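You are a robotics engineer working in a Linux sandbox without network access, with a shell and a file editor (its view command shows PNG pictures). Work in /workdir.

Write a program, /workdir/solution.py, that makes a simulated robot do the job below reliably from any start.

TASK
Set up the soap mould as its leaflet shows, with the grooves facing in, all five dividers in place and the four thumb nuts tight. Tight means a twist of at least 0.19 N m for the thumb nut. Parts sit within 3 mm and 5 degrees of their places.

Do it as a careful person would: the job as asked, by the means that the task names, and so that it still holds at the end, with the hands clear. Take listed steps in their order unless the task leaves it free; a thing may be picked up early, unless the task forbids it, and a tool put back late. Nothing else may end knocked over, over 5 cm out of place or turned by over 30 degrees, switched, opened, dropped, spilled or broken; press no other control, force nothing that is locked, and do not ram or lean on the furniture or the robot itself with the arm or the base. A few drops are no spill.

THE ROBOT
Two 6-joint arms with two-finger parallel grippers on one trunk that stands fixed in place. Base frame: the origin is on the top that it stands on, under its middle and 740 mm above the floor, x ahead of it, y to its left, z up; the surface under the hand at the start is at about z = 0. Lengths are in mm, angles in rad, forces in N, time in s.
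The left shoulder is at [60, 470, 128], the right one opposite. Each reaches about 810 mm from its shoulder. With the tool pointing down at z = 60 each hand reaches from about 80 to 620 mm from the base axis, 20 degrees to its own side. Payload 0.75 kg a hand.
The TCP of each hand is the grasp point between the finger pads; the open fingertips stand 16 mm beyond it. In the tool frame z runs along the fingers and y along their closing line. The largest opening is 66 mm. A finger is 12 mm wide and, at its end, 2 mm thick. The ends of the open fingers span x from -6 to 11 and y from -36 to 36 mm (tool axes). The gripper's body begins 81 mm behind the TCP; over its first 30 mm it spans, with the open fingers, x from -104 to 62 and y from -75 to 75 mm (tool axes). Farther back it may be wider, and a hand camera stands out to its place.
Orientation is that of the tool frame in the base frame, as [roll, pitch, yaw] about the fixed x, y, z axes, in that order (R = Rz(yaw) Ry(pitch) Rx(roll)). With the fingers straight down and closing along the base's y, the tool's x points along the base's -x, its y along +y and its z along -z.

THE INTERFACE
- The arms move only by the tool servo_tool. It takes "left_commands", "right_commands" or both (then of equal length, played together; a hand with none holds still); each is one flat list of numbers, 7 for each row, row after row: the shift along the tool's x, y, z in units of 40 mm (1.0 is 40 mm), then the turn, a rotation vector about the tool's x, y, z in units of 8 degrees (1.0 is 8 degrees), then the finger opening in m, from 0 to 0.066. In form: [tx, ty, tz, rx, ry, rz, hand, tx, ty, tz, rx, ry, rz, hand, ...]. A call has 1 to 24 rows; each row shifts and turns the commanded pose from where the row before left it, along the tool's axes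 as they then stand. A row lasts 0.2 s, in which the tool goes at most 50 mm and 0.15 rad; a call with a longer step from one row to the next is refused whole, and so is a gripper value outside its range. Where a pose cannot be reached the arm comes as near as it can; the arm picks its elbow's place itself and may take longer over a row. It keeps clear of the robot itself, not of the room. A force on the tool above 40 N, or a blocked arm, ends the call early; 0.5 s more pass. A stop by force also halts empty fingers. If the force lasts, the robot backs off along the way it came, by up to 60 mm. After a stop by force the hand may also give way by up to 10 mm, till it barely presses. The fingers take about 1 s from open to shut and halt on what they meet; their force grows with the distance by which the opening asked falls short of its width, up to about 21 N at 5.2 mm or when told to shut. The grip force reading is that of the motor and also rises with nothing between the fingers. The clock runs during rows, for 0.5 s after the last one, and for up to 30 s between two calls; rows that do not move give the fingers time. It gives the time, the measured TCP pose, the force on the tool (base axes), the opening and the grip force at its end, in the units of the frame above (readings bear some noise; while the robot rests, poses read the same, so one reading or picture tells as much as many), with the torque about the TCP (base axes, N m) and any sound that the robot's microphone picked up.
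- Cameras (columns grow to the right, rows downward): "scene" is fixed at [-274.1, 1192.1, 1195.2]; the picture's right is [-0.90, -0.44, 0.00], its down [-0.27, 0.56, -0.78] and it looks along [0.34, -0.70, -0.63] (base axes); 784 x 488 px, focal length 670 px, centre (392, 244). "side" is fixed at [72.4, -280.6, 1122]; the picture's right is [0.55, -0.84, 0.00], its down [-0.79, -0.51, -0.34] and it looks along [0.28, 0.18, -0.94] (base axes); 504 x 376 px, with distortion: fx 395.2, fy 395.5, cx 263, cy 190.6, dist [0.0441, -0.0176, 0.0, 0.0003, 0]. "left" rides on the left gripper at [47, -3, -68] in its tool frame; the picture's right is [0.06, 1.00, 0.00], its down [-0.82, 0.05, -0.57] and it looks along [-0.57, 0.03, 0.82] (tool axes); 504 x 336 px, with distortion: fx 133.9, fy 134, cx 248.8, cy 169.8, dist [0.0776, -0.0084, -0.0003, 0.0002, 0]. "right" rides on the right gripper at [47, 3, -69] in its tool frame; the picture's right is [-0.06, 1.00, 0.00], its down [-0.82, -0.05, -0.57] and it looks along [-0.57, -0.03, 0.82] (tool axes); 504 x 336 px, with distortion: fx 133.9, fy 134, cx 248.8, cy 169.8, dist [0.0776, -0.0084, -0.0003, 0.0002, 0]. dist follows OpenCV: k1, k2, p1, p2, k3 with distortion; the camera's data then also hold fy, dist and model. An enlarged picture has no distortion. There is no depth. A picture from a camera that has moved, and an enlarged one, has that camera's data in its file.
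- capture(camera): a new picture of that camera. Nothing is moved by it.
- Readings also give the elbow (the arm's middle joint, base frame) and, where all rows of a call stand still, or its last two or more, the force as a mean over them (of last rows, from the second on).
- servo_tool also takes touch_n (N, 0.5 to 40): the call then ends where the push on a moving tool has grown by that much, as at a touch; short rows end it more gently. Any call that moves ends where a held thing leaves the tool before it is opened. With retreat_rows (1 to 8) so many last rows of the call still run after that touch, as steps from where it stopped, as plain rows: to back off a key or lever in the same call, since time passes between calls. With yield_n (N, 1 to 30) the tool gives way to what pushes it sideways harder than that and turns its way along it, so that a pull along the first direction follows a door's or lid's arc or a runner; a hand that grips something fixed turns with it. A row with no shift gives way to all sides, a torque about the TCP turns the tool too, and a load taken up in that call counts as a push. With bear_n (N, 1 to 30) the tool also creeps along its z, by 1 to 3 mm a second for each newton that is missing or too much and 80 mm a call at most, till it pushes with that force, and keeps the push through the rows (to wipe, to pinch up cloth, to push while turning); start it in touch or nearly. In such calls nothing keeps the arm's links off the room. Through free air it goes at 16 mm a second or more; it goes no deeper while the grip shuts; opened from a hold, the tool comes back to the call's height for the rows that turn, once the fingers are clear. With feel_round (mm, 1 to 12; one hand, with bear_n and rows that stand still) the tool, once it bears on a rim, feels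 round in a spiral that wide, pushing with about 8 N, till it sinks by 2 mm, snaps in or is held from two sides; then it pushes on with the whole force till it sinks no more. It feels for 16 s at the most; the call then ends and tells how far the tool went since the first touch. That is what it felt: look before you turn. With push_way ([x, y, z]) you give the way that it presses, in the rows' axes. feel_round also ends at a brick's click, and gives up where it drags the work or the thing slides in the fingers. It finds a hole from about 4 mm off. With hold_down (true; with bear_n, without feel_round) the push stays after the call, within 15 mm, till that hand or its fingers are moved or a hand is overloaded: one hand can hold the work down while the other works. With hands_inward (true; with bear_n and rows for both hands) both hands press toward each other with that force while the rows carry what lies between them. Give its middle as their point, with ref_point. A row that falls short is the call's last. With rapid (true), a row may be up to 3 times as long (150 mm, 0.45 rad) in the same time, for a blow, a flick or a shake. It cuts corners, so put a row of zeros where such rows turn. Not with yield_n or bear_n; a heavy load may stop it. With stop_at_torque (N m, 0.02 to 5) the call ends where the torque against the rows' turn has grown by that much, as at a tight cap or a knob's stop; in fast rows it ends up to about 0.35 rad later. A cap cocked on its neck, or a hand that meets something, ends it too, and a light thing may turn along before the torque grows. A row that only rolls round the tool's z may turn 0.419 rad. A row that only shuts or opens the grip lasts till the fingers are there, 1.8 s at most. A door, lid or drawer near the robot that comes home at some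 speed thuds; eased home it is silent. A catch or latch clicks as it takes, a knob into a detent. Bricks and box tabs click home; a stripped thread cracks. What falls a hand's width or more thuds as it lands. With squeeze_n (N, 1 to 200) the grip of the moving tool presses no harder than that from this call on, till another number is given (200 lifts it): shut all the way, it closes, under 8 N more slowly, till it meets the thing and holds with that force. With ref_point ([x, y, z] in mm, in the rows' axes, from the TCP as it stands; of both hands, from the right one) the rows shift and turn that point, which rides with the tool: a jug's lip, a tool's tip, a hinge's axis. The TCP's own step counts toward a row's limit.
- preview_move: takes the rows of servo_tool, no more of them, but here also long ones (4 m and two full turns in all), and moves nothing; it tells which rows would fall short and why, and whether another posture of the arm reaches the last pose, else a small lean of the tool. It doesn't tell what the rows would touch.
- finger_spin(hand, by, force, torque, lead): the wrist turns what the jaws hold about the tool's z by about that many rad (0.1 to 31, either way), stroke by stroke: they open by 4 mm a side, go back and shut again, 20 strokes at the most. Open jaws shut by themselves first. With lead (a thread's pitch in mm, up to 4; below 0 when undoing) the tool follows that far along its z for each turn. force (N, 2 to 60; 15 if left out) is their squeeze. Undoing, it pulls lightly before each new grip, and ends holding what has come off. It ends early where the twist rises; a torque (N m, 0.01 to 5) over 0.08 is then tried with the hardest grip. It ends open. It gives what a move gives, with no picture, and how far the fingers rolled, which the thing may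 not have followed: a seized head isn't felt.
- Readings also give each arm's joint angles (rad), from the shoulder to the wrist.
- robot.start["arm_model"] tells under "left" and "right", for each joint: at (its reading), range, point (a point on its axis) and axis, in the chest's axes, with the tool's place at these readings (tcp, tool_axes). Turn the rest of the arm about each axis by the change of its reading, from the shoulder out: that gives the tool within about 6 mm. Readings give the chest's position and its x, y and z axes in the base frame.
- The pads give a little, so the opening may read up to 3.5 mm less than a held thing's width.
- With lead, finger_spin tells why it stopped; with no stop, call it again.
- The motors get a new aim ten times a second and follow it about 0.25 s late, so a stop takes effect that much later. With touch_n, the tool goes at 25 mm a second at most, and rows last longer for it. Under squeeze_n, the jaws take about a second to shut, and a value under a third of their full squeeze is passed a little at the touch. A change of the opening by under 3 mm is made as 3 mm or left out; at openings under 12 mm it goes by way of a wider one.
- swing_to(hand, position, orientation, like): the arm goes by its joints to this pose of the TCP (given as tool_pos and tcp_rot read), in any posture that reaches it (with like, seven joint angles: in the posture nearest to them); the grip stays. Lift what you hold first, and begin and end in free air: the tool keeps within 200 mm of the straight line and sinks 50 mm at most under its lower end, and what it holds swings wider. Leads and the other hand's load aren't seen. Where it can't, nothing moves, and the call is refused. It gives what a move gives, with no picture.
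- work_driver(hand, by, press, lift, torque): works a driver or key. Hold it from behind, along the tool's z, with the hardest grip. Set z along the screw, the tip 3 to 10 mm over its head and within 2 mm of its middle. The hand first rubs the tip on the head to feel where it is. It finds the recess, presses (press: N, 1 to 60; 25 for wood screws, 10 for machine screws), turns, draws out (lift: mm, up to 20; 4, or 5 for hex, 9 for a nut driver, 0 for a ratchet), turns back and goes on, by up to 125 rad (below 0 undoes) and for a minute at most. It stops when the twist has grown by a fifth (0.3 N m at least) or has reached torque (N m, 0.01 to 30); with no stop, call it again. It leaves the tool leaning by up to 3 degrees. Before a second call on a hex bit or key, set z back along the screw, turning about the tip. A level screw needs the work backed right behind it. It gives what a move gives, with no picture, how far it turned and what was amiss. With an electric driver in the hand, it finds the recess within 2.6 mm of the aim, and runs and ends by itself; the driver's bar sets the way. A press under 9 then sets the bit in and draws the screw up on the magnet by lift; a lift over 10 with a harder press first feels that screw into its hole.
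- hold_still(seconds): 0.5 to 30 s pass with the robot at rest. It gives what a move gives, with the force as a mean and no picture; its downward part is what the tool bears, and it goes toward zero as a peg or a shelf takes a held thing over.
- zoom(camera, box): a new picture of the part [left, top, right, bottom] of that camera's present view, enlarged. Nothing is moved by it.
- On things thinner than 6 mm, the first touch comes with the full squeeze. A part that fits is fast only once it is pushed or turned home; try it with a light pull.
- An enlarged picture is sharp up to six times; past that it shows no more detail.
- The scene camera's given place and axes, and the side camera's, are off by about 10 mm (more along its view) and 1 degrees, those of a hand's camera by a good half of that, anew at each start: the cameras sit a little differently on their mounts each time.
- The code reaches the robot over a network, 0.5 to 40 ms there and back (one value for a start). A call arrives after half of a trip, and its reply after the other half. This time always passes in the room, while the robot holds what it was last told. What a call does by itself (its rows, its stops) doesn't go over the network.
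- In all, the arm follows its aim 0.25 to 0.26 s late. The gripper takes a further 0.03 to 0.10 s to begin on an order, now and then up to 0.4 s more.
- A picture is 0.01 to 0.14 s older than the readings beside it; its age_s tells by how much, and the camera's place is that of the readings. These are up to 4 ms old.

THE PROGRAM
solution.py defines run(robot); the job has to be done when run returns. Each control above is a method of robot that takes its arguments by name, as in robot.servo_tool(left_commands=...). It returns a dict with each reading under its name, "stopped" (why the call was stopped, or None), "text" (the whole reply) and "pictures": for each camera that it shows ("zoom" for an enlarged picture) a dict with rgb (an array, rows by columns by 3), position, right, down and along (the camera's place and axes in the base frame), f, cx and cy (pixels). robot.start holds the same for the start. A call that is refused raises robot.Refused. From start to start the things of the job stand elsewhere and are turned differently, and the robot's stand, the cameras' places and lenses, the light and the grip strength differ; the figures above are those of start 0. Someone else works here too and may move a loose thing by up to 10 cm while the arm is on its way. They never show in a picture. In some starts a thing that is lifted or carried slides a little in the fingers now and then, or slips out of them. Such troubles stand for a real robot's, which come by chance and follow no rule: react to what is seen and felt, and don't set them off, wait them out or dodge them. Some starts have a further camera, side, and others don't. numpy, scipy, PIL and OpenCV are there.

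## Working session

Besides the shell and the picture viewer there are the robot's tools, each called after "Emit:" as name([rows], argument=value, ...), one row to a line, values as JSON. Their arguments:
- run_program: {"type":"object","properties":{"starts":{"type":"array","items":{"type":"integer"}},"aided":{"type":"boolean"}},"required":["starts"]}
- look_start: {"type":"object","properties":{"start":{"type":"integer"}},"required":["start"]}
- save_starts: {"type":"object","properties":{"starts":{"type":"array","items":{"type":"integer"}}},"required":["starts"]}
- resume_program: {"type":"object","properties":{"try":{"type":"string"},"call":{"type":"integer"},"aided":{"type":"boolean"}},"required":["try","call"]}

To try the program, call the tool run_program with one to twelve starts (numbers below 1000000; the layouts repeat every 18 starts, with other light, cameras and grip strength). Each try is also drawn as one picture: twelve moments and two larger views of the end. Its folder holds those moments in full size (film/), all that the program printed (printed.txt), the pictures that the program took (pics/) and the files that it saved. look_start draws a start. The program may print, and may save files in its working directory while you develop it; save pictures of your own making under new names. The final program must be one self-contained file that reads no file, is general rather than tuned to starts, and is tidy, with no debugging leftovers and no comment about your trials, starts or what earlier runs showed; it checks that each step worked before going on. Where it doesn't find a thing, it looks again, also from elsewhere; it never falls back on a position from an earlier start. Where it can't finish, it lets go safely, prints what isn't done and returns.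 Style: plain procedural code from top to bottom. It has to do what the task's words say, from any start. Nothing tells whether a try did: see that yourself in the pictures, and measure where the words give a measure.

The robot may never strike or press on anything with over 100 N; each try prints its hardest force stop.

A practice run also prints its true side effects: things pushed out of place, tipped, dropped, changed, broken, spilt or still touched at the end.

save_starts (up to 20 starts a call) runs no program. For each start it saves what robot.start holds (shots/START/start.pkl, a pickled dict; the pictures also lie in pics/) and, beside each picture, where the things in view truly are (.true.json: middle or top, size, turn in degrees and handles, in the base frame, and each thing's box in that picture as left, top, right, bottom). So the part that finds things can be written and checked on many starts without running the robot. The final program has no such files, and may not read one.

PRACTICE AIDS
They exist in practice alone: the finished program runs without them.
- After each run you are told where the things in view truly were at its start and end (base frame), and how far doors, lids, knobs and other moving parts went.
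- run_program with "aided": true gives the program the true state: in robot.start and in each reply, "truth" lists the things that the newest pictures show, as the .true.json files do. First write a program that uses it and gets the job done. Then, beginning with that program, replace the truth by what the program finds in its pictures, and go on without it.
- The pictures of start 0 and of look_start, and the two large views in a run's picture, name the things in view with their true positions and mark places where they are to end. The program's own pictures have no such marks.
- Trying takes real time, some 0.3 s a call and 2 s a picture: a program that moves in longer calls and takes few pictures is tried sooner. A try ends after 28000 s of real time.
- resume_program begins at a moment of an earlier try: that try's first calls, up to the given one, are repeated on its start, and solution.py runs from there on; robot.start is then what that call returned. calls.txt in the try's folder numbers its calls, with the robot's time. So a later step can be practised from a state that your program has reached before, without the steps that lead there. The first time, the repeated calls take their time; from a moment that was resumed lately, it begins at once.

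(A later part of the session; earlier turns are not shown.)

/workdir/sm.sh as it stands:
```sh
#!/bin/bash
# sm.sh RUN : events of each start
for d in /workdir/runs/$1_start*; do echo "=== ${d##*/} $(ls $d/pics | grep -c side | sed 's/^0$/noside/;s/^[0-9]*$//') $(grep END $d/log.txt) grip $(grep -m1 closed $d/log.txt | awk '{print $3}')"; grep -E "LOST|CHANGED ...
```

```bash
cd /workdir && ls runs | tail -12 && grep -E "NUT HEIGHT|TWIST|Twists|Not done" runs/032_start*/log.txt | cut -c1-220; ./sm.sh 032
```

```text
031_start66
031_start67
031_start68
031_start69
031_start70
031_start71
032_start1008
032_start1010
032_start1014
032_start1021
032_start1024
032_start65
runs/032_start1008/log.txt:   TWIST 0.175 [0.13 0.12 0.09 0.13] [0.13 0.14 0.11 0.17 0.14 0.17 0.16 0.18] [-70.9  121.56 110.45]
runs/032_start1008/log.txt:   NUT HEIGHT 0.1 truth [-73. 121.  97.] y-30 t0 est-truth [-0.3 -1.5  0. ] y-1.7 t0.5
runs/032_start1008/log.txt:   TWIST 0.316 [0.1  0.07 0.1  0.09] [0.31 0.37 0.27 0.24] [ 71.24 122.42 111.97]
runs/032_start1008/log.txt:   NUT HEIGHT 0.5 truth [ 73. 119.  97.] y42 t0 est-truth [-0.4  0.2  0.5] y-0.6 t0.5
runs/032_start1008/log.txt:   TWIST 0.35 [0.09 0.08 0.08 0.12] [0.41 0.35 0.29 0.28] [  62.84 -109.64  114.49]
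runs/032_start1008/log.txt:   NUT HEIGHT 1.2 truth [  68. -110.   97.] y165 t0 est-truth [ 0.2 -1.   1.2] y-1.1 t0.1
runs/032_start1008/log.txt:   TWIST 0.316 [0.14 0.06 0.09 0.11] [0.3  0.34 0.3  0.31] [ -88.25 -109.1   113.69]
runs/032_start1008/log.txt:   NUT HEIGHT 1.5 truth [ -85. -108.   97.] y-63 t0 est-truth [ 0.3 -0.7  1.5] y-1.7 t0.5
runs/032_start1008/log.txt:   TWIST 0.369 [0.1  0.13 0.07 0.16] [0.27 0.28 0.38 0.45] [ -83.44 -106.27  111.13]
runs/032_start1008/log.txt:   NUT HEIGHT 0.6 truth [ -85. -108.   97.] y-66 t0 est-truth [-0.3 -1.2  0.6] y-1.6 t0.3
runs/032_start1008/log.txt:   TWIST 0.355 [0.1  0.08 0.08 0.05] [0.34 0.37 0.36 0.32] [  66.98 -111.09  108.71]
runs/032_start1008/log.txt:   NUT HEIGHT 0.8 truth [  65. -112.   97.] y163 t0 est-truth [ 0.1 -0.5  0.8] y-1.5 t0.5
runs/032_start1008/log.txt:   TWIST 0.318 [0.12 0.11 0.11 0.11] [0.13 0.21 0.31 0.3  0.34] [ 70.54 112.48 115.97]
runs/032_start1008/log.txt:   NUT HEIGHT 0.3 truth [ 70. 117.  97.] y39 t0 est-truth [ 0.6 -1.   0.3] y-1.4 t0.2
runs/032_start1008/log.txt:   TWIST 0.397 [0.08 0.1  0.1  0.14] [0.4  0.39 0.39 0.37] [-80.   116.   108.94]
runs/032_start1008/log.txt:   NUT HEIGHT 0.4 truth [-80. 120.  97.] y-31 t0 est-truth [-1.  -1.2  0.4] y-1.3 t0.3
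runs/032_start1008/log.txt:Twists of the nuts, N m: 0.37 0.36 0.32 0.40
runs/032_start1010/log.txt:   TWIST 0.279 [0.11 0.09 0.1  0.09] [0.14 0.23 0.28 0.21 0.32] [ 71.67 119.16 111.61]
runs/032_start1010/log.txt:   NUT HEIGHT 1.3 truth [ 72. 116.  97.] y104 t0 est-truth [-0.7 -0.4  1.3] y1.0 t0.3
runs/032_start1010/log.txt:   TWIST 0.329 [0.1  0.11 0.12 0.09] [0.24 0.34 0.3  0.35] [-73.98 116.9  110.6 ]
runs/032_start1010/log.txt:   NUT HEIGHT 0.3 truth [-77. 116.  97.] y128 t0 est-truth [-0.3 -0.1  0.3] y0.4 t0.1
runs/032_start1010/log.txt:   TWIST 0.322 [0.15 0.14 0.13 0.17] [0.31 0.33 0.33 0.23] [  69.9  -113.04  110.35]
runs/032_start1010/log.txt:   NUT HEIGHT 0.0 truth [  73. -112.   97.] y-29 t0 est-truth [0.1 0.3 0. ] y-0.1 t0.2
runs/032_start1010/log.txt:   TWIST 0.33 [0.18 0.09 0.08 0.11] [0.29 0.32 0.33 0.35] [ -80.71 -114.2   110.13]
runs/032_start1010/log.txt:   NUT HEIGHT -0.1 truth [ -78. -114.   97.] y61 t0 est-truth [ 0.4 -0.  -0.1] y0.1 t0.8
runs/032_start1010/log.txt:   TWIST 0.315 [0.09 0.1  0.08 0.09] [0.16 0.25 0.33 0.37] [ 72.6  111.91 109.81]
runs/032_start1010/log.txt:   NUT HEIGHT 1.6 truth [ 72. 114.  97.] y103 t0 est-truth [-1.4 -0.1  1.6] y0.5 t0.2
runs/032_start1010/log.txt:   TWIST 0.361 [0.12 0.14 0.09 0.1 ] [0.23 0.33 0.36 0.39] [-77.87 111.64 109.29]
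runs/032_start1010/log.txt:   NUT HEIGHT 2.7 truth [-78. 114.  97.] y124 t0 est-truth [-1.  -0.4  2.7] y0.4 t0.1
runs/032_start1010/log.txt:   TWIST 0.429 [0.08 0.12 0.14 0.14] [0.4  0.38 0.42 0.47] [  74.43 -111.92  110.59]
runs/032_start1010/log.txt:   NUT HEIGHT -0.0 truth [  72. -114.   97.] y-34 t0 est-truth [0.9 0.6 0. ] y0.2 t0.2
runs/032_start1010/log.txt:   TWIST 0.263 [0.16 0.19 0.1  0.17] [0.29 0.27 0.24 0.16] [ -78.78 -114.08  109.19]
runs/032_start1010/log.txt:   TWIST 0.282 [0.11 0.17 0.18 0.16] [0.21 0.22 0.33 0.3 ] [ -77.08 -113.32  116.39]
runs/032_start1010/log.txt:   NUT HEIGHT 0.2 truth [ -78. -114.   97.] y59 t0 est-truth [0.4 0.5 0.2] y0.2 t0.3
runs/032_start1010/log.txt:   TWIST 0.392 [0.11 0.07 0.13 0.06] [0.45 0.39 0.31 0.33] [-76.35 117.57 113.14]
runs/032_start1010/log.txt:   NUT HEIGHT 0.2 truth [-78. 114.  97.] y122 t0 est-truth [-0.7 -0.4  0.2] y0.4 t0.1
runs/032_start1010/log.txt:Twists of the nuts, N m: 0.32 0.39 0.43 0.28
runs/032_start1014/log.txt:Not done: 2 x long wall not in place; 2 x short wall not in place; 2 x long divider not in place; 3 x short divider not in place; 1 x lid not in place; 2 x bar not in place; 4 x nut not in plac
runs/032_start1014/log.txt:Twists of the nuts, N m:
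runs/032_start1021/log.txt:   TWIST 0.201 [0.14 0.12 0.08 0.08] [0.16 0.21 0.2  0.19] [ 69.22 121.05 113.67]
runs/032_start1021/log.txt:   NUT HEIGHT 1.2 truth [ 66. 120.  97.] y45 t0 est-truth [ 0.5 -0.5  1.1] y2.2 t0.4
runs/032_start1021/log.txt:   TWIST 0.401 [0.12 0.1  0.12 0.06] [0.39 0.38 0.43 0.39] [-82.01 117.95 113.11]
runs/032_start1021/log.txt:   NUT HEIGHT -0.1 truth [-83. 115.  97.] y145 t0 est-truth [-0.8 -0.7 -0.1] y2.1 t0.4
runs/032_start1021/log.txt:   TWIST 0.313 [0.11 0.11 0.11 0.15] [0.17 0.12 0.09 0.15 0.12 0.3  0.3  0.34] [  65.38 -109.36  111.9 ]
runs/032_start1021/log.txt:   NUT HEIGHT -0.0 truth [  71. -110.   97.] y53 t0 est-truth [ 0.2 -0.1 -0. ] y1.0 t0.3
runs/032_start1021/log.txt:   TWIST 0.346 [0.14 0.1  0.14 0.07] [0.37 0.34 0.33 0.28] [ -84.14 -114.9   108.85]
runs/032_start1021/log.txt:   NUT HEIGHT 0.0 truth [ -80. -113.   97.] y-160 t0 est-truth [ 0.5 -0.3 -0. ] y0.7 t0.8
runs/032_start1021/log.txt:   TWIST 0.288 [0.1  0.12 0.06 0.09] [0.13 0.15 0.16 0.31 0.39] [-83.89 111.03 109.97]
runs/032_start1021/log.txt:   NUT HEIGHT 1.1 truth [-83. 115.  97.] y143 t0 est-truth [-1.  -0.9  1.1] y1.1 t0.0
runs/032_start1021/log.txt:   TWIST 0.324 [0.11 0.12 0.14 0.11] [0.11 0.21 0.25 0.33 0.4 ] [ 67.88 114.11 112.47]
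runs/032_start1021/log.txt:   NUT HEIGHT 1.0 truth [ 67. 117.  97.] y43 t0 est-truth [-0.5 -0.2  1. ] y1.0 t0.1
runs/032_start1021/log.txt:   TWIST 0.395 [0.12 0.09 0.13 0.05] [0.39 0.4  0.4  0.37] [  70.87 -109.85  108.77]
runs/032_start1021/log.txt:   NUT HEIGHT 0.3 truth [  70. -111.   97.] y47 t0 est-truth [0.6 0.3 0.3] y0.8 t0.2
runs/032_start1021/log.txt:   TWIST 0.237 [0.18 0.17 0.14 0.14] [0.23 0.21 0.25 0.24] [ -79.1  -111.62  110.82]
runs/032_start1021/log.txt:   TWIST 0.333 [0.11 0.11 0.13 0.13] [0.06 0.12 0.25 0.32 0.33 0.34] [ -78.21 -111.91  109.07]
runs/032_start1021/log.txt:   NUT HEIGHT 0.9 truth [ -80. -113.   97.] y-163 t0 est-truth [0.  0.3 0.9] y0.9 t0.4
runs/032_start1021/log.txt:Twists of the nuts, N m: 0.29 0.32 0.39 0.33
runs/032_start1024/log.txt:   TWIST 0.291 [0.11 0.12 0.12 0.11] [0.31 0.26 0.28 0.29] [-71.47 116.23 110.86]
runs/032_start1024/log.txt:   NUT HEIGHT 2.3 truth [-73. 115.  97.] y37 t0 est-truth [ 0.4 -0.3  2.2] y-0.6 t0.2
runs/032_start1024/log.txt:   TWIST 0.184 [0.14 0.1  0.11 0.03] [0.11 0.08 0.13 0.14 0.16 0.14 0.19 0.17 0.2 ] [  62.63 -116.18  111.06]
runs/032_start1024/log.txt:   NUT HEIGHT -0.2 truth [  68. -119.   97.] y-72 t0 est-truth [-0.   0.4 -0.2] y-2.4 t0.2
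runs/032_start1024/log.txt:   TWIST 0.251 [0.15 0.05 0.06 0.08] [0.22 0.25 0.21 0.28] [ -94.76 -116.18  111.23]
runs/032_start1024/log.txt:   NUT HEIGHT -0.7 truth [ -90. -116.   97.] y-157 t0 est-truth [ 0.4  1.7 -0.7] y-3.5 t1.2
runs/032_start1024/log.txt:   TWIST 0.304 [0.09 0.12 0.09 0.07] [0.29 0.29 0.33 0.28] [ 70.25 102.09 117.06]
runs/032_start1024/log.txt:   NUT HEIGHT 0.1 truth [ 74. 102.  97.] y-17 t0 est-truth [0.6 0.8 0.1] y-3.6 t0.1
runs/032_start1024/log.txt:   TWIST 0.336 [0.16 0.1  0.11 0.16] [0.37 0.36 0.28 0.28] [-75.89 110.35 109.24]
runs/032_start1024/log.txt:   NUT HEIGHT 1.4 truth [-76. 111.  97.] y34 t0 est-truth [0.8 1.2 1.3] y-3.6 t0.1
runs/032_start1024/log.txt:   TWIST 0.229 [0.15 0.08 0.11 0.09] [0.15 0.24 0.2  0.24 0.17] [ -87.63 -111.12  115.37]
runs/032_start1024/log.txt:   TWIST 0.305 [0.11 0.13 0.14 0.1 ] [0.3  0.28 0.3  0.32] [ -87.76 -113.24  116.2 ]
runs/032_start1024/log.txt:   NUT HEIGHT 4.7 truth [ -90. -117.   97.] y-169 t0 est-truth [0.1 2.3 4.7] y-3.7 t0.2
runs/032_start1024/log.txt:   TWIST 0.266 [0.06 0.04 0.07 0.05] [0.23 0.14 0.18 0.27 0.31] [  62.99 -124.4   109.86]
runs/032_start1024/log.txt:   TWIST 0.288 [0.05 0.06 0.14 0.09] [0.26 0.25 0.27 0.32] [  61.38 -124.67  109.37]
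runs/032_start1024/log.txt:   NUT HEIGHT 0.1 truth [  60. -126.   97.] y-83 t0 est-truth [0.7 0.7 0.1] y-3.7 t0.2
runs/032_start1024/log.txt:   TWIST 0.392 [0.11 0.06 0.07 0.07] [0.38 0.39 0.4  0.37] [ 77.3  104.18 116.44]
runs/032_start1024/log.txt:   NUT HEIGHT 0.1 truth [ 74. 102.  97.] y-22 t0 est-truth [1.  0.4 0.1] y-3.8 t0.3
runs/032_start1024/log.txt:   TWIST 0.407 [0.12 0.1  0.13 0.07] [0.37 0.35 0.44 0.42] [ -94.77 -116.85  111.8 ]
runs/032_start1024/log.txt:   NUT HEIGHT -0.4 truth [ -90. -117.   97.] y-175 t0 est-truth [-0.1  1.1 -0.4] y-3.8 t0.9
runs/032_start1024/log.txt:Twists of the nuts, N m: 0.34 0.41 0.29 0.39
runs/032_start65/log.txt:   TWIST 0.228 [0.07 0.11 0.07 0.11] [0.18 0.2  0.19 0.29] [ 74.4  116.7  111.16]
runs/032_start65/log.txt:   NUT HEIGHT 0.7 truth [ 71. 113.  97.] y-85 t0 est-truth [-0.3 -0.5  0.7] y0.5 t0.4
runs/032_start65/log.txt:   TWIST 0.25 [0.06 0.12 0.09 0.05] [0.28 0.19 0.22 0.25] [-78.32 121.48 111.03]
runs/032_start65/log.txt:   NUT HEIGHT 0.1 truth [-80. 118.  97.] y80 t0 est-truth [ 0.2 -1.3  0.1] y-0.4 t0.6
runs/032_start65/log.txt:   TWIST 0.293 [0.13 0.08 0.06 0.09] [0.28 0.27 0.29 0.31] [ -86.08 -104.14  112.47]
runs/032_start65/log.txt:   NUT HEIGHT 2.4 truth [ -87. -106.   97.] y-56 t0 est-truth [ 0.3 -1.8  2.3] y-1.8 t0.1
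runs/032_start65/log.txt:   TWIST 0.181 [0.09 0.09 0.1  0.1 ] [0.19 0.18 0.17 0.16] [  52.7  -115.37  112.97]
runs/032_start65/log.txt:   NUT HEIGHT -0.1 truth [  58. -115.   97.] y127 t0 est-truth [-0.3  0.5 -0.1] y-3.2 t0.5
runs/032_start65/log.txt:   TWIST 0.23 [0.13 0.14 0.13 0.14] [0.23 0.19 0.24 0.21] [-79.13 117.96 116.75]
runs/032_start65/log.txt:   TWIST 0.302 [0.05 0.14 0.15 0.01] [0.18 0.22 0.33 0.36] [-79.38 116.54 109.28]
runs/032_start65/log.txt:   NUT HEIGHT 2.1 truth [-80. 121.  97.] y75 t0 est-truth [ 0.3 -0.5  2.1] y-3.1 t0.2
runs/032_start65/log.txt:   TWIST 0.371 [0.09 0.08 0.09 0.09] [0.43 0.34 0.34 0.33] [ 73.16 109.59 110.13]
runs/032_start65/log.txt:   NUT HEIGHT 1.1 truth [ 70. 113.  97.] y-91 t0 est-truth [-0.1 -0.9  1.1] y-3.2 t0.1
runs/032_start65/log.txt:   TWIST 0.281 [0.09 0.09 0.11 0.14] [0.17 0.26 0.32 0.27] [ -92.97 -109.74  115.79]
runs/032_start65/log.txt:   NUT HEIGHT -0.1 truth [ -94. -105.   97.] y-59 t0 est-truth [ 0.5 -1.  -0.1] y-3.5 t0.4
runs/032_start65/log.txt:   TWIST 0.249 [0.11 0.11 0.1  0.14] [0.25 0.26 0.24 0.25] [  56.93 -113.99  107.52]
runs/032_start65/log.txt:   TWIST 0.253 [0.11 0.12 0.1  0.13] [0.17 0.13 0.18 0.29 0.28] [  57.79 -114.74  111.99]
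runs/032_start65/log.txt:   NUT HEIGHT 0.1 truth [  55. -115.   97.] y122 t0 est-truth [ 0.4 -0.1  0.1] y-3.7 t0.4
runs/032_start65/log.txt:Twists of the nuts, N m: 0.30 0.37 0.28 0.25
=== 032_start1008  END call 1701 t 2143.7 real 3586 cpu 192 grip 32.9
Twists of the nuts, N m: 0.37 0.36 0.32 0.40
=== 032_start1010  END call 1868 t 2291.5 real 3683 cpu 210 grip 31.9
  COMPARE nut 0.33 truth [266. 266.  13.] y-91 t90 est-truth [ 4.4  0.6 -1.7] y-179.6 t82.3
Twists of the nuts, N m: 0.32 0.39 0.43 0.28
=== 032_start1014  END call 505 t 868.0 real 1182 cpu 523 grip 16.2
  COMPARE short divider 0.32 truth [  -3. -290.   26.] y0 t0 est-truth [-34.8 118.    5.9] y178.5 t2.4
  COMPARE short divider 0.27 truth [  -3. -290.   26.] y0 t0 est-truth [-14.1  -0.2  14.8] y-4.8 t5.4
  COMPARE short divider 0.27 truth [  -3. -290.   26.] y0 t0 est-truth [-57.3  60.9  18.3] y177.8 t5.7
  COMPARE bar 0.27 truth [162. 295.  16.] y-90 t0 est-truth [-20.5 141.8  22.2] y88.4 t4.2
  COMPARE bar 0.26 truth [112. 295.  16.] y-90 t0 est-truth [-21.2 138.   19.1] y88.7 t4.6
  COMPARE short wall 0.24 truth [ -10. -178.   35.] y-180 t0 est-truth [192.1 353.5  18.9] y-91.1 t7.0
  COMPARE nut 0.23 truth [233. 287.  18.] y20 t0 est-truth [-14.4  27.7  14. ] y0.0 t6.2
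  missing ['long wall', 'short wall', 'long divider', 'lid', 'nut']
  gone short divider [ -17.11 -290.23   40.8 ] 0.11030786087287453
  gone short divider [ -60.26 -229.06   44.26] 0.04612183299123851
  gone bar [141.49 436.84  38.21] 0.36152949324625433
  gone bar [ 90.79 432.99  35.06] 0.3445139031603934
  gone short wall [182.07 175.54  53.94] 0.1896757872723314
  gone nut [218.58 314.66  31.98] 0.16510765019125243
  COMPARE short divider 0.32 truth [  -3. -290.   26.] y0 t0 est-truth [-34.8 118.    5.9] y178.5 t2.4
  COMPARE lid 0.29 truth [-95. 289.  32.] y59 t0 est-truth [-28.1 146.6   7. ] y57.6 t3.9
  COMPARE short divider 0.24 truth [  -3. -290.   26.] y0 t0 est-truth [ -7.4 -14.4   5.1] y-0.9 t1.0
  COMPARE bar 0.44 truth [162. 295.  16.] y-90 t0 est-truth [-17.2 146.4  15.3] y88.8 t1.9
  COMPARE bar 0.33 truth [112. 295.  16.] y-90 t0 est-truth [-18.5 179.6  11. ] y88.9 t4.2
  COMPARE short wall 0.24 truth [ -10. -178.   35.] y-180 t0 est-truth [ -4.8 -10.8  -0.2] y178.8 t6.8
  COMPARE nut 0.32 truth [233. 181.  18.] y-150 t0 est-truth [-454.2 -115.8   -5.5] y-91.2 t133.0
  COMPARE short divider 0.25 truth [  -3. -290.   26.] y0 t0 est-truth [-22.3  43.6  49. ] y179.2 t86.5
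  COMPARE long wall 0.22 truth [147.   0.  30.] y-90 t0 est-truth [-163.4 -174.5   55.7] y-1.2 t2.3
  COMPARE nut 0.24 truth [233. 181.  18.] y-150 t0 est-truth [-434.6 -124.7   -6.1] y-90.2 t50.4
  missing ['long wall', 'short wall', 'long divider', 'nut']
   LOST long wall
  gone short divider [ -37.78 -172.05   31.9 ] 0.02365798923043801
  gone lid [-123.14  435.57   39.04] 0.37184663136084634
  gone short divider [ -10.36 -304.38   31.06] 0.06330563534212721
  gone bar [144.78 441.45  31.31] 0.4157600256182879
  gone short wall [ -14.83 -188.78   34.81] 0.12730275216174677
  gone nut [-221.17   65.19   12.49] 0.00907805489750168
  gone short divider [ -25.35 -246.43   75.03] 0.13283399665976706
  gone nut [-201.56   56.31   11.91] 0.05627178920992644
  COMPARE bar 0.33 truth [112. 295.  16.] y-90 t0 est-truth [-18.5 179.6  11. ] y88.9 t4.2
  COMPARE short divider 0.32 truth [  -3. -288.   26.] y0 t9 est-truth [-16.3  16.4  24.4] y178.6 t7.0
  COMPARE bar 0.46 truth [162. 295.  16.] y-90 t0 est-truth [-20.4  79.9  17.9] y88.2 t7.1
  COMPARE nut 0.19 truth [239. 449.  12.] y38 t49 est-truth [-24.7 105.5   7.9] y75.4 t93.5
  COMPARE nut 0.28 truth [233. 287.  18.] y20 t0 est-truth [-4.  30.1 -0.1] y0.3 t12.0
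  COMPARE nut 0.17 truth [239. 449.  12.] y38 t49 est-truth [ -3.3 162.   -2.3] y90.1 t59.2
  COMPARE short wall 0.2 truth [ -10. -178.   35.] y-180 t0 est-truth [156.3 339.7  -7.1] y-87.5 t115.4
  COMPARE short wall 0.2 truth [ -10. -178.   35.] y-180 t0 est-truth [-77.2 565.3   3.1] y57.7 t88.4
  COMPARE short divider 0.25 truth [  -3. -288.   26.] y0 t9 est-truth [-34.8   7.3  57.4] y-1.0 t2.2
  COMPARE short divider 0.31 truth [  -3. -288.   26.] y0 t9 est-truth [ -2.4 113.1  46.1] y179.1 t12.4
  missing ['long wall', 'long divider', 'lid', 'nut']
  gone bar [ 93.55 474.58  27.02] 0.35952994592614596
  gone short divider [ -19.31 -271.6    50.4 ] 0.08920200395906262
  gone bar [141.57 374.88  33.92] 0.19332630932210365
  gone nut [214.27 554.47  19.91] 0.022156261206172558
  gone nut [228.97 317.09  17.89] 0.033774158938402306
  gone nut [235.72 611.05   9.69] 0.06422054780958589
  gone short wall [146.35 161.69  27.88] 0.17723685647466056
  gone short wall [-87.18 387.31  38.1 ] 0.10575462666684922
  gone short divider [  -5.37 -174.88   72.13] 0.18915239118833022
  COMPARE short divider 0.25 truth [  -3. -288.   26.] y0 t9 est-truth [-34.8   7.3  57.4] y-1.0 t2.2
  COMPARE lid 0.24 truth [-95. 289.  32.] y59 t0 est-truth [-20.9 148.1  16.5] y58.2 t4.0
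  COMPARE bar 0.39 truth [112. 295.  16.] y-90 t0 est-truth [-17.7 144.   20.9] y89.0 t6.0
  COMPARE bar 0.35 truth [162. 295.  16.] y-90 t0 est-truth [-17.4 150.7   9.3] y89.0 t6.6
  COMPARE long wall 0.28 truth [147.   0.  30.] y-90 t0 est-truth [ 26.9 140.6  38.1] y87.9 t4.7
  COMPARE short wall 0.31 truth [ -10. -178.   35.] y-180 t0 est-truth [128.3 368.8  23.3] y-90.4 t8.8
  COMPARE short wall 0.38 truth [ -10. -178.   35.] y-180 t0 est-truth [-22.   45.3  36.6] y-177.5 t2.3
  COMPARE nut 0.33 truth [233. 181.  18.] y-150 t0 est-truth [-436.9 -125.    -4.4] y-135.0 t133.0
  COMPARE long wall 0.3 truth [147.   0.  30.] y-90 t0 est-truth [-172.4 -136.    82.3] y179.4 t75.3
  COMPARE long divider 0.27 truth [ 147. -300.   26.] y-90 t0 est-truth [-76.1 209.1 114. ] y89.5 t2.3
  COMPARE short divider 0.51 truth [  -3. -288.   26.] y0 t9 est-truth [-64.6 150.2 118.7] y23.1 t39.6
  COMPARE short divider 0.44 truth [  -3. -288.   26.] y0 t9 est-truth [-69.8 101.2 117.5] y173.6 t8.9
  COMPARE nut 0.26 truth [233. 181.  18.] y-150 t0 est-truth [-410.2 -133.7   -6.6] y1.2 t121.5
  COMPARE nut 0.17 truth [233. 181.  18.] y-150 t0 est-truth [-301.1 -194.1   18.4] y0.0 t129.8
  missing ['long divider', 'nut']
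   CHANGED 2.6492093320827883 3.135406083506961 truth [147.   0.  30.] y-90 t0 est-truth [-173.3 -134.1   83.9] y-1.2 t74.9
   CHANGED 1.8585380486003218 3.1266825268424436 truth [147.   0.  30.] y-90 t0 est-truth [-173.4 -132.4   84.7] y180.0 t75.3
   LOST long wall
  gone short divider [ -37.82 -280.71   83.43] 0.19012248340371443
  gone lid [-115.94  437.1    48.47] 0.021001423897277535
  gone bar [ 94.26 438.97  36.9 ] 0.11342472797506323
  gone long wall [173.92 140.6   68.13] 0.13253909134054997
  gone short wall [118.25 190.8   58.29] 0.21937970298991213
  gone nut [-203.88   56.04   13.56] 0.007208987903351026
  gone long divider [ 70.89 -90.95 140.03] 0.10009073062765075
  gone short divider [ -67.58 -137.79  144.72] 0.1357141766847174
  gone short divider [ -72.84 -186.78  143.46] 0.16560647805948578
  gone nut [-177.2    47.31   11.44] 0.0005515380159284146
  gone nut [-68.08 -13.11  36.38] 0.030312919742450758
  COMPARE bar 0.35 truth [162. 295.  16.] y-90 t0 est-truth [-17.4 150.7   9.3] y89.0 t6.6
  COMPARE short wall 0.38 truth [ -10. -178.   35.] y-180 t0 est-truth [-22.   45.3  36.6] y-177.5 t2.3
  COMPARE short divider 0.22 truth [  -3. -288.   26.] y0 t9 est-truth [-17.   18.7  24.2] y179.3 t1.9
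  COMPARE bar 0.51 truth [112. 295.  16.] y-90 t0 est-truth [-25.5 139.   17. ] y90.2 t6.1
  COMPARE short wall 0.23 truth [ -10. -178.   35.] y-180 t0 est-truth [-87.9 554.2  -7.7] y-122.2 t95.5
  COMPARE short divider 0.23 truth [  -3. -288.   26.] y0 t9 est-truth [-52.3 114.5  94.9] y-0.0 t33.6
  missing ['long wall', 'long divider', 'short divider', 'lid', 'nut']
  gone short wall [ -31.99 -132.75   71.6 ] 0.16981772517093824
  gone short divider [ -20.02 -269.34   50.2 ] 0.02913166426515109
  gone short wall [-97.91 376.23  27.32] 0.06820267967986965
  gone short divider [ -55.26 -173.53  120.94] 0.14714599378228524
  COMPARE bar 0.35 truth [162. 295.  16.] y-90 t0 est-truth [-17.4 150.7   9.3] y89.0 t6.6
  COMPARE bar 0.51 truth [112. 295.  16.] y-90 t0 est-truth [-25.5 139.   17. ] y90.2 t6.1
  COMPARE short divider 0.24 truth [  -3. -288.   26.] y0 t9 est-truth [ -7.2 -11.1   5.2] y0.1 t0.9
  COMPARE long wall 0.19 truth [147.   0.  30.] y-90 t0 est-truth [-29.5 157.   27.6] y-91.2 t2.7
  COMPARE nut 0.27 truth [239. 449.  12.] y38 t49 est-truth [ 5.1 53.3 -2.6] y90.1 t45.0
  COMPARE long wall 0.22 truth [147.   0.  30.] y-90 t0 est-truth [-294.4 -132.2   -9.4] y91.5 t114.8
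  COMPARE nut 0.29 truth [239. 449.  12.] y38 t49 est-truth [-23.3   1.4  14.5] y-93.1 t7.0
  COMPARE nut 0.3 truth [233. 181.  18.] y-150 t0 est-truth [-446.6 -117.5   -5.2] y1.5 t120.7
  COMPARE nut 0.32 truth [233. 181.  18.] y-150 t0 est-truth [-470.4 -110.8   -4.4] y-135.2 t132.3
  missing ['short wall', 'long divider', 'short divider', 'lid']
   LOST long wall
  gone bar [144.6  445.68  25.32] 0.38638805419885214
  gone bar [ 86.52 434.03  32.99] 0.2673192404025013
  gone short divider [ -10.21 -299.14   31.18] 0.2029933475913826
  gone nut [244.13 502.3    9.44] 0.13013228076452277
  gone nut [-213.58   63.46   12.84] 0.06104426752441616
  gone nut [-237.44   70.21   13.6 ] 0.022559994191187437
  COMPARE long wall 0.22 truth [147.   0.  30.] y-90 t0 est-truth [-294.4 -132.2   -9.4] y91.5 t114.8
  COMPARE nut 0.29 truth [239. 449.  12.] y38 t49 est-truth [-23.3   1.4  14.5] y-93.1 t7.0
  COMPARE long divider 0.24 truth [ 147. -300.   26.] y-90 t0 est-truth [-11.6  85.7  25.9] y89.3 t3.0
  COMPARE short divider 0.24 truth [  -3. -288.   26.] y0 t9 est-truth [-26.5  54.8   3. ] y-0.2 t6.6
  COMPARE short divider 0.23 truth [  -3. -288.   26.] y0 t9 est-truth [-27.1  -9.8   7.1] y180.0 t4.0
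  COMPARE short divider 0.22 truth [  -3. -288.   26.] y0 t9 est-truth [ 14.6 127.7  13.3] y179.3 t6.9
  COMPARE bar 0.46 truth [162. 295.  16.] y-90 t0 est-truth [-17.9 145.4  17.5] y89.1 t2.3
  COMPARE bar 0.36 truth [112. 295.  16.] y-90 t0 est-truth [-20.  145.5  14.4] y89.2 t4.4
  COMPARE short wall 0.21 truth [ -10. -178.   35.] y-180 t0 est-truth [-10.2   5.9  10.8] y179.4 t5.5
  COMPARE short wall 0.23 truth [ -10. -178.   35.] y-180 t0 est-truth [-38.5  30.6  63.9] y-1.7 t3.4
  COMPARE nut 0.34 truth [233. 181.  18.] y-150 t0 est-truth [-450.9 -117.6   -5.5] y-90.1 t130.9
  missing ['long wall', 'long divider', 'lid', 'nut']
   LOST long wall
  gone long divider [ 135.42 -214.33   51.91] 0.08492850219775887
  gone short divider [ -29.53 -233.22   28.97] 0.11385086567967061
  gone short divider [ -30.1  -297.81   33.11] 0.11548688192364968
  gone short divider [  11.59 -160.29   39.27] 0.04694480503988163
  gone bar [144.05 440.41  33.5 ] 0.2892797046960148
  gone bar [ 91.97 440.47  30.43] 0.23519390574000906
  gone short wall [ -20.24 -172.11   45.81] 0.16204824219398767
  gone short wall [ -48.46 -147.38   98.87] 0.1853106347475751
  gone nut [-217.94   63.38   12.53] 0.040603381887848775
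  COMPARE nut 0.29 truth [239. 449.  12.] y38 t49 est-truth [-23.3   1.4  14.5] y-93.1 t7.0
  COMPARE bar 0.48 truth [162. 295.  16.] y-90 t0 est-truth [-16.8 150.4   2.8] y88.7 t5.5
  COMPARE bar 0.38 truth [112. 295.  16.] y-90 t0 est-truth [-23.5 149.8   4.2] y88.9 t5.6
  COMPARE nut 0.29 truth [239. 449.  12.] y38 t49 est-truth [-14.3  -8.6   3. ] y0.2 t7.6
  COMPARE nut 0.25 truth [233. 287.  18.] y20 t0 est-truth [-7.9 27.5  2. ] y45.3 t27.7
  COMPARE short divider 0.3 truth [  -3. -288.   26.] y0 t9 est-truth [-18.1  21.8  27.9] y-1.5 t6.2
  missing ['long wall', 'short wall', 'long divider', 'short divider', 'lid', 'nut']
  gone nut [225.08 314.55  20.05] 0.02045357087807208
  gone short divider [ -21.07 -266.22   53.95] 0.08773974456597025
  COMPARE nut 0.29 truth [239. 449.  12.] y38 t49 est-truth [-23.3   1.4  14.5] y-93.1 t7.0
  COMPARE bar 0.48 truth [162. 295.  16.] y-90 t0 est-truth [-16.8 150.4   2.8] y88.7 t5.5
  COMPARE bar 0.38 truth [112. 295.  16.] y-90 t0 est-truth [-23.5 149.8   4.2] y88.9 t5.6
  COMPARE nut 0.29 truth [239. 449.  12.] y38 t49 est-truth [-14.3  -8.6   3. ] y0.2 t7.6
  COMPARE lid 0.26 truth [-95. 289.  32.] y59 t0 est-truth [-22.3 151.   12.6] y58.3 t3.6
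  COMPARE short divider 0.22 truth [  -3. -288.   26.] y0 t9 est-truth [-12.5   4.6  16.8] y-0.0 t6.8
  COMPARE short wall 0.36 truth [ -10. -178.   35.] y-180 t0 est-truth [-21.6  44.4  35.6] y-174.5 t4.1
  COMPARE short wall 0.22 truth [ -10. -178.   35.] y-180 t0 est-truth [152.4 137.4   9.5] y-89.0 t6.7
  COMPARE long wall 0.29 truth [147.   0.  30.] y-90 t0 est-truth [-173.4 -132.4   84.4] y179.0 t75.7
  COMPARE long divider 0.23 truth [ 147. -300.   26.] y-90 t0 est-truth [ -7.6 125.2  91.7] y89.5 t13.8
  COMPARE short divider 0.51 truth [  -3. -288.   26.] y0 t9 est-truth [-67.8 153.6 120.5] y23.8 t39.8
  COMPARE short divider 0.43 truth [  -3. -288.   26.] y0 t9 est-truth [-71.4 105.3 119.7] y-6.6 t9.0
  COMPARE nut 0.34 truth [233. 181.  18.] y-150 t0 est-truth [-460.3 -113.5   -5.2] y-90.1 t130.6
  missing ['long wall', 'long divider', 'nut']
   LOST long wall
  gone nut [215.69 450.37  26.49] 0.13964331282220938
  gone bar [ 88.46 444.81  20.18] 0.4928606522289685
  gone nut [224.66 440.41  14.98] 0.16560199951839555
  gone lid [-117.27  439.96   44.55] 0.026987343019528036
  gone short divider [ -15.46 -283.39   42.79] 0.02767393942032687
  gone short wall [142.36 -40.64  44.54] 0.11076466183560872
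  gone long divider [ 139.44 -174.82  117.69] 0.1432521634703693
  gone short divider [ -70.84 -134.44  146.53] 0.13976586657075565
  gone short divider [ -74.44 -182.69  145.73] 0.1714225960279325
  gone nut [-227.33   67.47   12.81] 0.054879195196910535
  COMPARE bar 0.48 truth [162. 295.  16.] y-90 t0 est-truth [-16.8 150.4   2.8] y88.7 t5.5
  COMPARE short wall 0.36 truth [ -10. -178.   35.] y-180 t0 est-truth [-21.6  44.4  35.6] y-174.5 t4.1
  COMPARE bar 0.52 truth [112. 295.  16.] y-90 t0 est-truth [-27.6 149.3  16.4] y89.7 t6.3
  COMPARE long wall 0.2 truth [147.   0.  30.] y-90 t0 est-truth [-30.7 150.3  28.9] y-91.1 t3.4
  COMPARE short wall 0.33 truth [ -10. -178.   35.] y-180 t0 est-truth [-88.  556.6  -7.5] y-122.0 t89.6
  COMPARE short divider 0.32 truth [  -3. -288.   26.] y0 t9 est-truth [-18.5  19.2  26.4] y179.1 t6.5
  COMPARE long wall 0.22 truth [147.   0.  30.] y-90 t0 est-truth [-234.1  358.2   27.7] y-122.4 t5.4
  missing ['long divider', 'short divider', 'lid', 'nut']
Not done: 2 x long wall not in place; 2 x short wall not in place; 2 x long divider not in place; 3 x short divider not in place; 1 x lid not in place; 2 x bar not in pla
Twists of the nuts, N m:
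=== 032_start1021  END call 1616 t 2063.5 real 3305 cpu 174 grip 32.8
Twists of the nuts, N m: 0.29 0.32 0.39 0.33
=== 032_start1024  END call 1800 t 2279.6 real 3774 cpu 199 grip 33.2
  COMPARE nut 0.35 truth [263. 332.  10.] y-105 t17 est-truth [ 2.9  0.8 -3.1] y-0.1 t10.2
  COMPARE nut 0.28 truth [262. 249.  10.] y72 t19 est-truth [4.8 1.2 1.2] y0.4 t131.0
   LOST lid
  COMPARE nut 0.28 truth [263. 249.  10.] y71 t18 est-truth [3.8 1.2 1.2] y0.4 t131.0
Twists of the nuts, N m: 0.34 0.41 0.29 0.39
=== 032_start65  END call 1887 t 2216.4 real 3942 cpu 240 grip 26.6
Twists of the nuts, N m: 0.30 0.37 0.28 0.25
```

```bash
cd /workdir && wc -l src/*.py && cut -c1-240 runs/032_start1014/log.txt | head -150
```

```text
   94 src/a_geom.py
  154 src/b_shapes.py
  212 src/c_fit.py
  327 src/d_arm.py
  134 src/e_look.py
  285 src/f_find.py
  165 src/g_plan.py
  431 src/h_hand.py
  129 src/i_main.py
   91 src/z_dev.py
 2022 total
      travel [0.9 0.7 0.9] 0.68 
      travel [-1.5  1.2  1.9] 0.42 
mould 0.03 352.0 -176.0 97.5 0.04 [ 351.35 -175.73    0.  ]
mould 0.03 348.0 -164.0 95.0 0.28 [ 349.35 -158.91   -0.  ]
mould 0.03 346.0 -190.0 92.5 0.07 [ 345.46 -193.31    0.  ]
[1 c4] mould base:0.15/402 mat:0.19/461 leaflet:0.30/159
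      travel [-5.1 -1.8 -1.3] 0.83 
mount left [ 2.18  2.72 -3.26  0.44  0.21 -0.49] [0.72, 0.66]
mount left [ 0.08  0.13  0.27  0.12 -0.05 -0.02] [0.66, 0.57]
mount left [-0.02  0.11 -0.24  0.05  0.02  0.  ] [0.71, 0.68]
[2 c12] hand base:0.05/143 left d[ 7.8 20.1  1.2 -0.6 -0.1 -3.7]
      travel [ 3.6 -0.6  2.6] 0.62 
[3 c14] hand base:0.16/173 left d[-30.3  18.2   5.8  -0.6   2.5  -6. ]
      travel [-0.5  0.6 -9.5] 1.15 
[4 c17] hand base:0.10/110 left d[ 25.9 -12.3 -13.4  -0.5   1.2  -5.9]
      travel [ 2.7 -5.4 -3.5] 1.83 
[5 c20] hand base:0.05/137 left d[ 30.7  21.  -30.   -1.4  -3.5  -7.2]
      move [ 4.5  4.2 10.2] 1.11 
[6 c22] hand base:0.12/156 left d[ -4.7  19.8 -22.2  -2.8  -2.6  -4.5]
      travel [-4.1 -1.1  8.1] 1.14 
      travel [ 0.2 -0.1 -1.3] 0.25 
mount right [ 1.32 -3.08  1.02 -0.05  0.06  0.51] [0.78, 0.8]
mount right [-0.24  0.08  0.09  0.01  0.13 -0.02] [0.65, 0.57]
mount right [ 0.06 -0.07 -0.08 -0.03 -0.02  0.01] [0.75, 0.79]
[7 c32] hand base:0.04/175 right d[ 1.8 -5.7 11.3 -0.7  0.7 -1.3]
      travel [ 1.9 -1.   1.1] 0.1 
[8 c34] hand base:0.02/157 right d[-30.4   8.5  -7.7  -2.1  -4.9  -4. ]
      travel [-1.2 -0.6 -4.8] 0.51 
[9 c37] hand base:0.07/215 right d[-12.9 -22.6  50.5  -1.9  -4.5  -0.3]
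      travel [ 0.8 -0.2 -1.2] 0.23 
[10 c39] hand base:0.06/166 right d[  8.8 -15.   -2.9   2.5   2.    2.3]
      move [0.6 0.5 4.8] 0.31 
[11 c41] hand base:0.04/227 right d[ 5.3 22.3 18.3 -2.3  1.7 -1.2]
      travel [-0.6  0.6  2.7] 1.37 
      travel [  2.6  -0.5 -12. ] 1.57 
[12 c50] hand base:0.11/114 mat:0.17/84 left d[ 17.8  26.  -79.6   2.2  -5.6  -4.9]
      move [3.1 5.5 0.7] 0.84 
[13 c54] hand base:0.06/64 mat:0.36/92 left d[ 15.8  -3.  -30.6   5.3  -2.4  -4.9]
      move [-2.8 -1.7  4.8] 0.62 
[14 c58] hand base:0.05/124 mat:0.03/122 left d[-0.5 -6.  -5.  -1.  -0.4 -0.8]
      move [-1.1  2.7  3.6] 0.27 
[15 c62] hand base:0.01/172 mat:0.01/143 left d[-6.9  3.7  6.1  0.4  0.6  0.4]
      travel [-0.4 -2.   1.9] 1.14 
      travel [ -2.4  -0.1 -12.3] 1.53 
[16 c67] hand base:0.03/79 mat:0.44/94 right d[  2.4 -26.8 -41.    6.2  -3.4   0.6]
      move [ 1.  -2.6  3.6] 0.53 
[17 c71] hand base:0.02/86 mat:0.09/83 right d[-10.5   2.   -4.5  -1.7   0.8  -0.1]
      move [ 0.9  1.3 -2.4] 0.53 
[18 c75] hand base:0.08/164 mat:0.03/81 right d[-10.7  -6.   -9.6  -1.3   0.    0.1]
      move [0.1 0.4 2.1] 0.31 
[19 c79] hand base:0.04/200 mat:0.06/113 right d[ -6.1  -1.9 -11.3  -0.3  -0.5   0. ]
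      move [-1.5 -0.6  2.8] 0.41 
      turns [0.17]
  find long divider 0 0 [ 120. -221.   25.] 0.11 0.1 667
      turns [0.36]
  find short divider 0 0 [ -38. -172.   32.] 0.32 0.32 850
      turns [0.33]
  find short divider 0 0 [ -17. -290.   41.] 0.27 0.27 624
      turns [0.33]
  find short divider 0 0 [ -60. -229.   44.] 0.27 0.27 767
      turns [0.34]
  find bar 0 0 [141. 437.  38.] 0.27 0.27 520
      turns [0.36]
  find bar 0 0 [ 91. 433.  35.] 0.26 0.26 711
      grooves -0.42
      grooves 0.42
      turns [0.17, 0.11]
  find long wall 0 0 [-48. 407.  35.] 0.13 0.1 1060
      grooves -0.2
      grooves 0.2
      turns [0.21, 0.15]
  find long wall 0 0 [-140. -113.   20.] 0.12 0.14 386
      grooves -0.42
      grooves 0.42
      turns [0.22, 0.16]
  find short wall 0 0 [-72. 368.  31.] 0.17 0.15 654
      grooves -0.24
      grooves 0.24
      turns [0.28, 0.22]
  find short wall 0 0 [182. 176.  54.] 0.14 0.24 369
      grooves -2.13
      grooves 2.13
      turns [0.2, 0.12]
  find short wall 0 0 [ -41. -125.   47.] 0.12 0.12 964
      grooves -0.07
      grooves 0.07
      turns [0.2, 0.12]
  find short wall 0 0 [-148.  -74.   28.] 0.11 0.13 332
      nut turns [(1, 0.35, 15), (101, 0.27, 12)]
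  find nut 0 0 [231. 435.   9.] 0.35 0.35 67
      nut turns [(6, 0.23, 11), (27, 0.2, 8)]
  find nut 0 0 [219. 315.  32.] 0.2 0.23 98
      grooves -3.86
      grooves 3.86
      turns [0.16, 0.15]
  find long wall 1 0 [-145. -146.   16.] 0.11 0.15 339
      grooves -2.73
      grooves 2.73
      turns [0.17, 0.15]
  find short wall 1 0 [-151. -116.   15.] 0.12 0.18 308
      grooves -2.72
      grooves 2.72
      turns [0.17, 0.15]
  find short wall 1 1 [-154. -106.   22.] 0.12 0.18 310
      grooves -0.05
      grooves 0.05
      turns [0.2, 0.13]
  find long wall 0 1 [-60. 387.  35.] 0.15 0.13 796
      grooves -0.07
      grooves 0.07
      turns [0.21, 0.15]
  find long wall 0 1 [-147. -104.   34.] 0.13 0.14 404
      grooves -0.06
      grooves 0.06
      turns [0.19, 0.16]
  find long wall 0 1 [-142. -225.   30.] 0.12 0.13 342
      grooves -2.27
      grooves 2.27
      turns [0.26, 0.15]
  find short wall 0 1 [ -42. -113.   58.] 0.18 0.19 1096
      grooves -0.43
      grooves 0.43
      turns [0.22, 0.16]
  find short wall 0 1 [-72. 368.  31.] 0.17 0.15 656
      grooves -0.09
      grooves 0.09
      turns [0.21, 0.13]
  find short wall 0 1 [-148.  -61.   38.] 0.13 0.14 341
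      grooves -2.94
      grooves 2.94
      turns [0.19, 0.11]
  find short wall 0 1 [-157.  -68.   33.] 0.1 0.12 330
      nut turns [(1, 0.35, 15), (101, 0.27, 12)]
  find nut 0 1 [231. 435.   9.] 0.34 0.35 67
  COMPARE short divider 0.32 truth [  -3. -290.   26.] y0 t0 est-truth [-34.8 118.    5.9] y178.5 t2.4
  COMPARE short divider 0.27 truth [  -3. -290.   26.] y0 t0 est-truth [-14.1  -0.2  14.8] y-4.8 t5.4
  COMPARE short divider 0.27 truth [  -3. -290.   26.] y0 t0 est-truth [-57.3  60.9  18.3] y177.8 t5.7
  COMPARE bar 0.27 truth [162. 295.  16.] y-90 t0 est-truth [-20.5 141.8  22.2] y88.4 t4.2
  COMPARE bar 0.26 truth [112. 295.  16.] y-90 t0 est-truth [-21.2 138.   19.1] y88.7 t4.6
  COMPARE short wall 0.24 truth [ -10. -178.   35.] y-180 t0 est-truth [192.1 353.5  18.9] y-91.1 t7.0
  COMPARE nut 0.23 truth [233. 287.  18.] y20 t0 est-truth [-14.4  27.7  14. ] y0.0 t6.2
  missing ['long wall', 'short wall', 'long divider', 'lid', 'nut']
      travel [ 0.7  0.2 -9.9] 1.12 
[20 c88] hand base:0.03/64 mat:0.27/97 left d[-2.2 -1.   1.8 -0.4  0.4  0.6]
      move [ 1.2  1.8 -3.8] 0.49 
[21 c92] hand mat:0.43/94 left d[-3.5 -2.2 -3.5  0.4 -0.2 -0.3]
      move [-0.5 -1.3  7. ] 1.09 
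[22 c96] hand base:0.23/76 mat:0.01/69 left d[ -5.   -9.3 -12.    0.3   0.5  -0.2]
      move [0.1 1.5 3.6] 0.08 
[23 c100] hand base:0.00/101 mat:0.04/86 left d[-2.   1.8  3.3  0.1  0.7  0.1]
```

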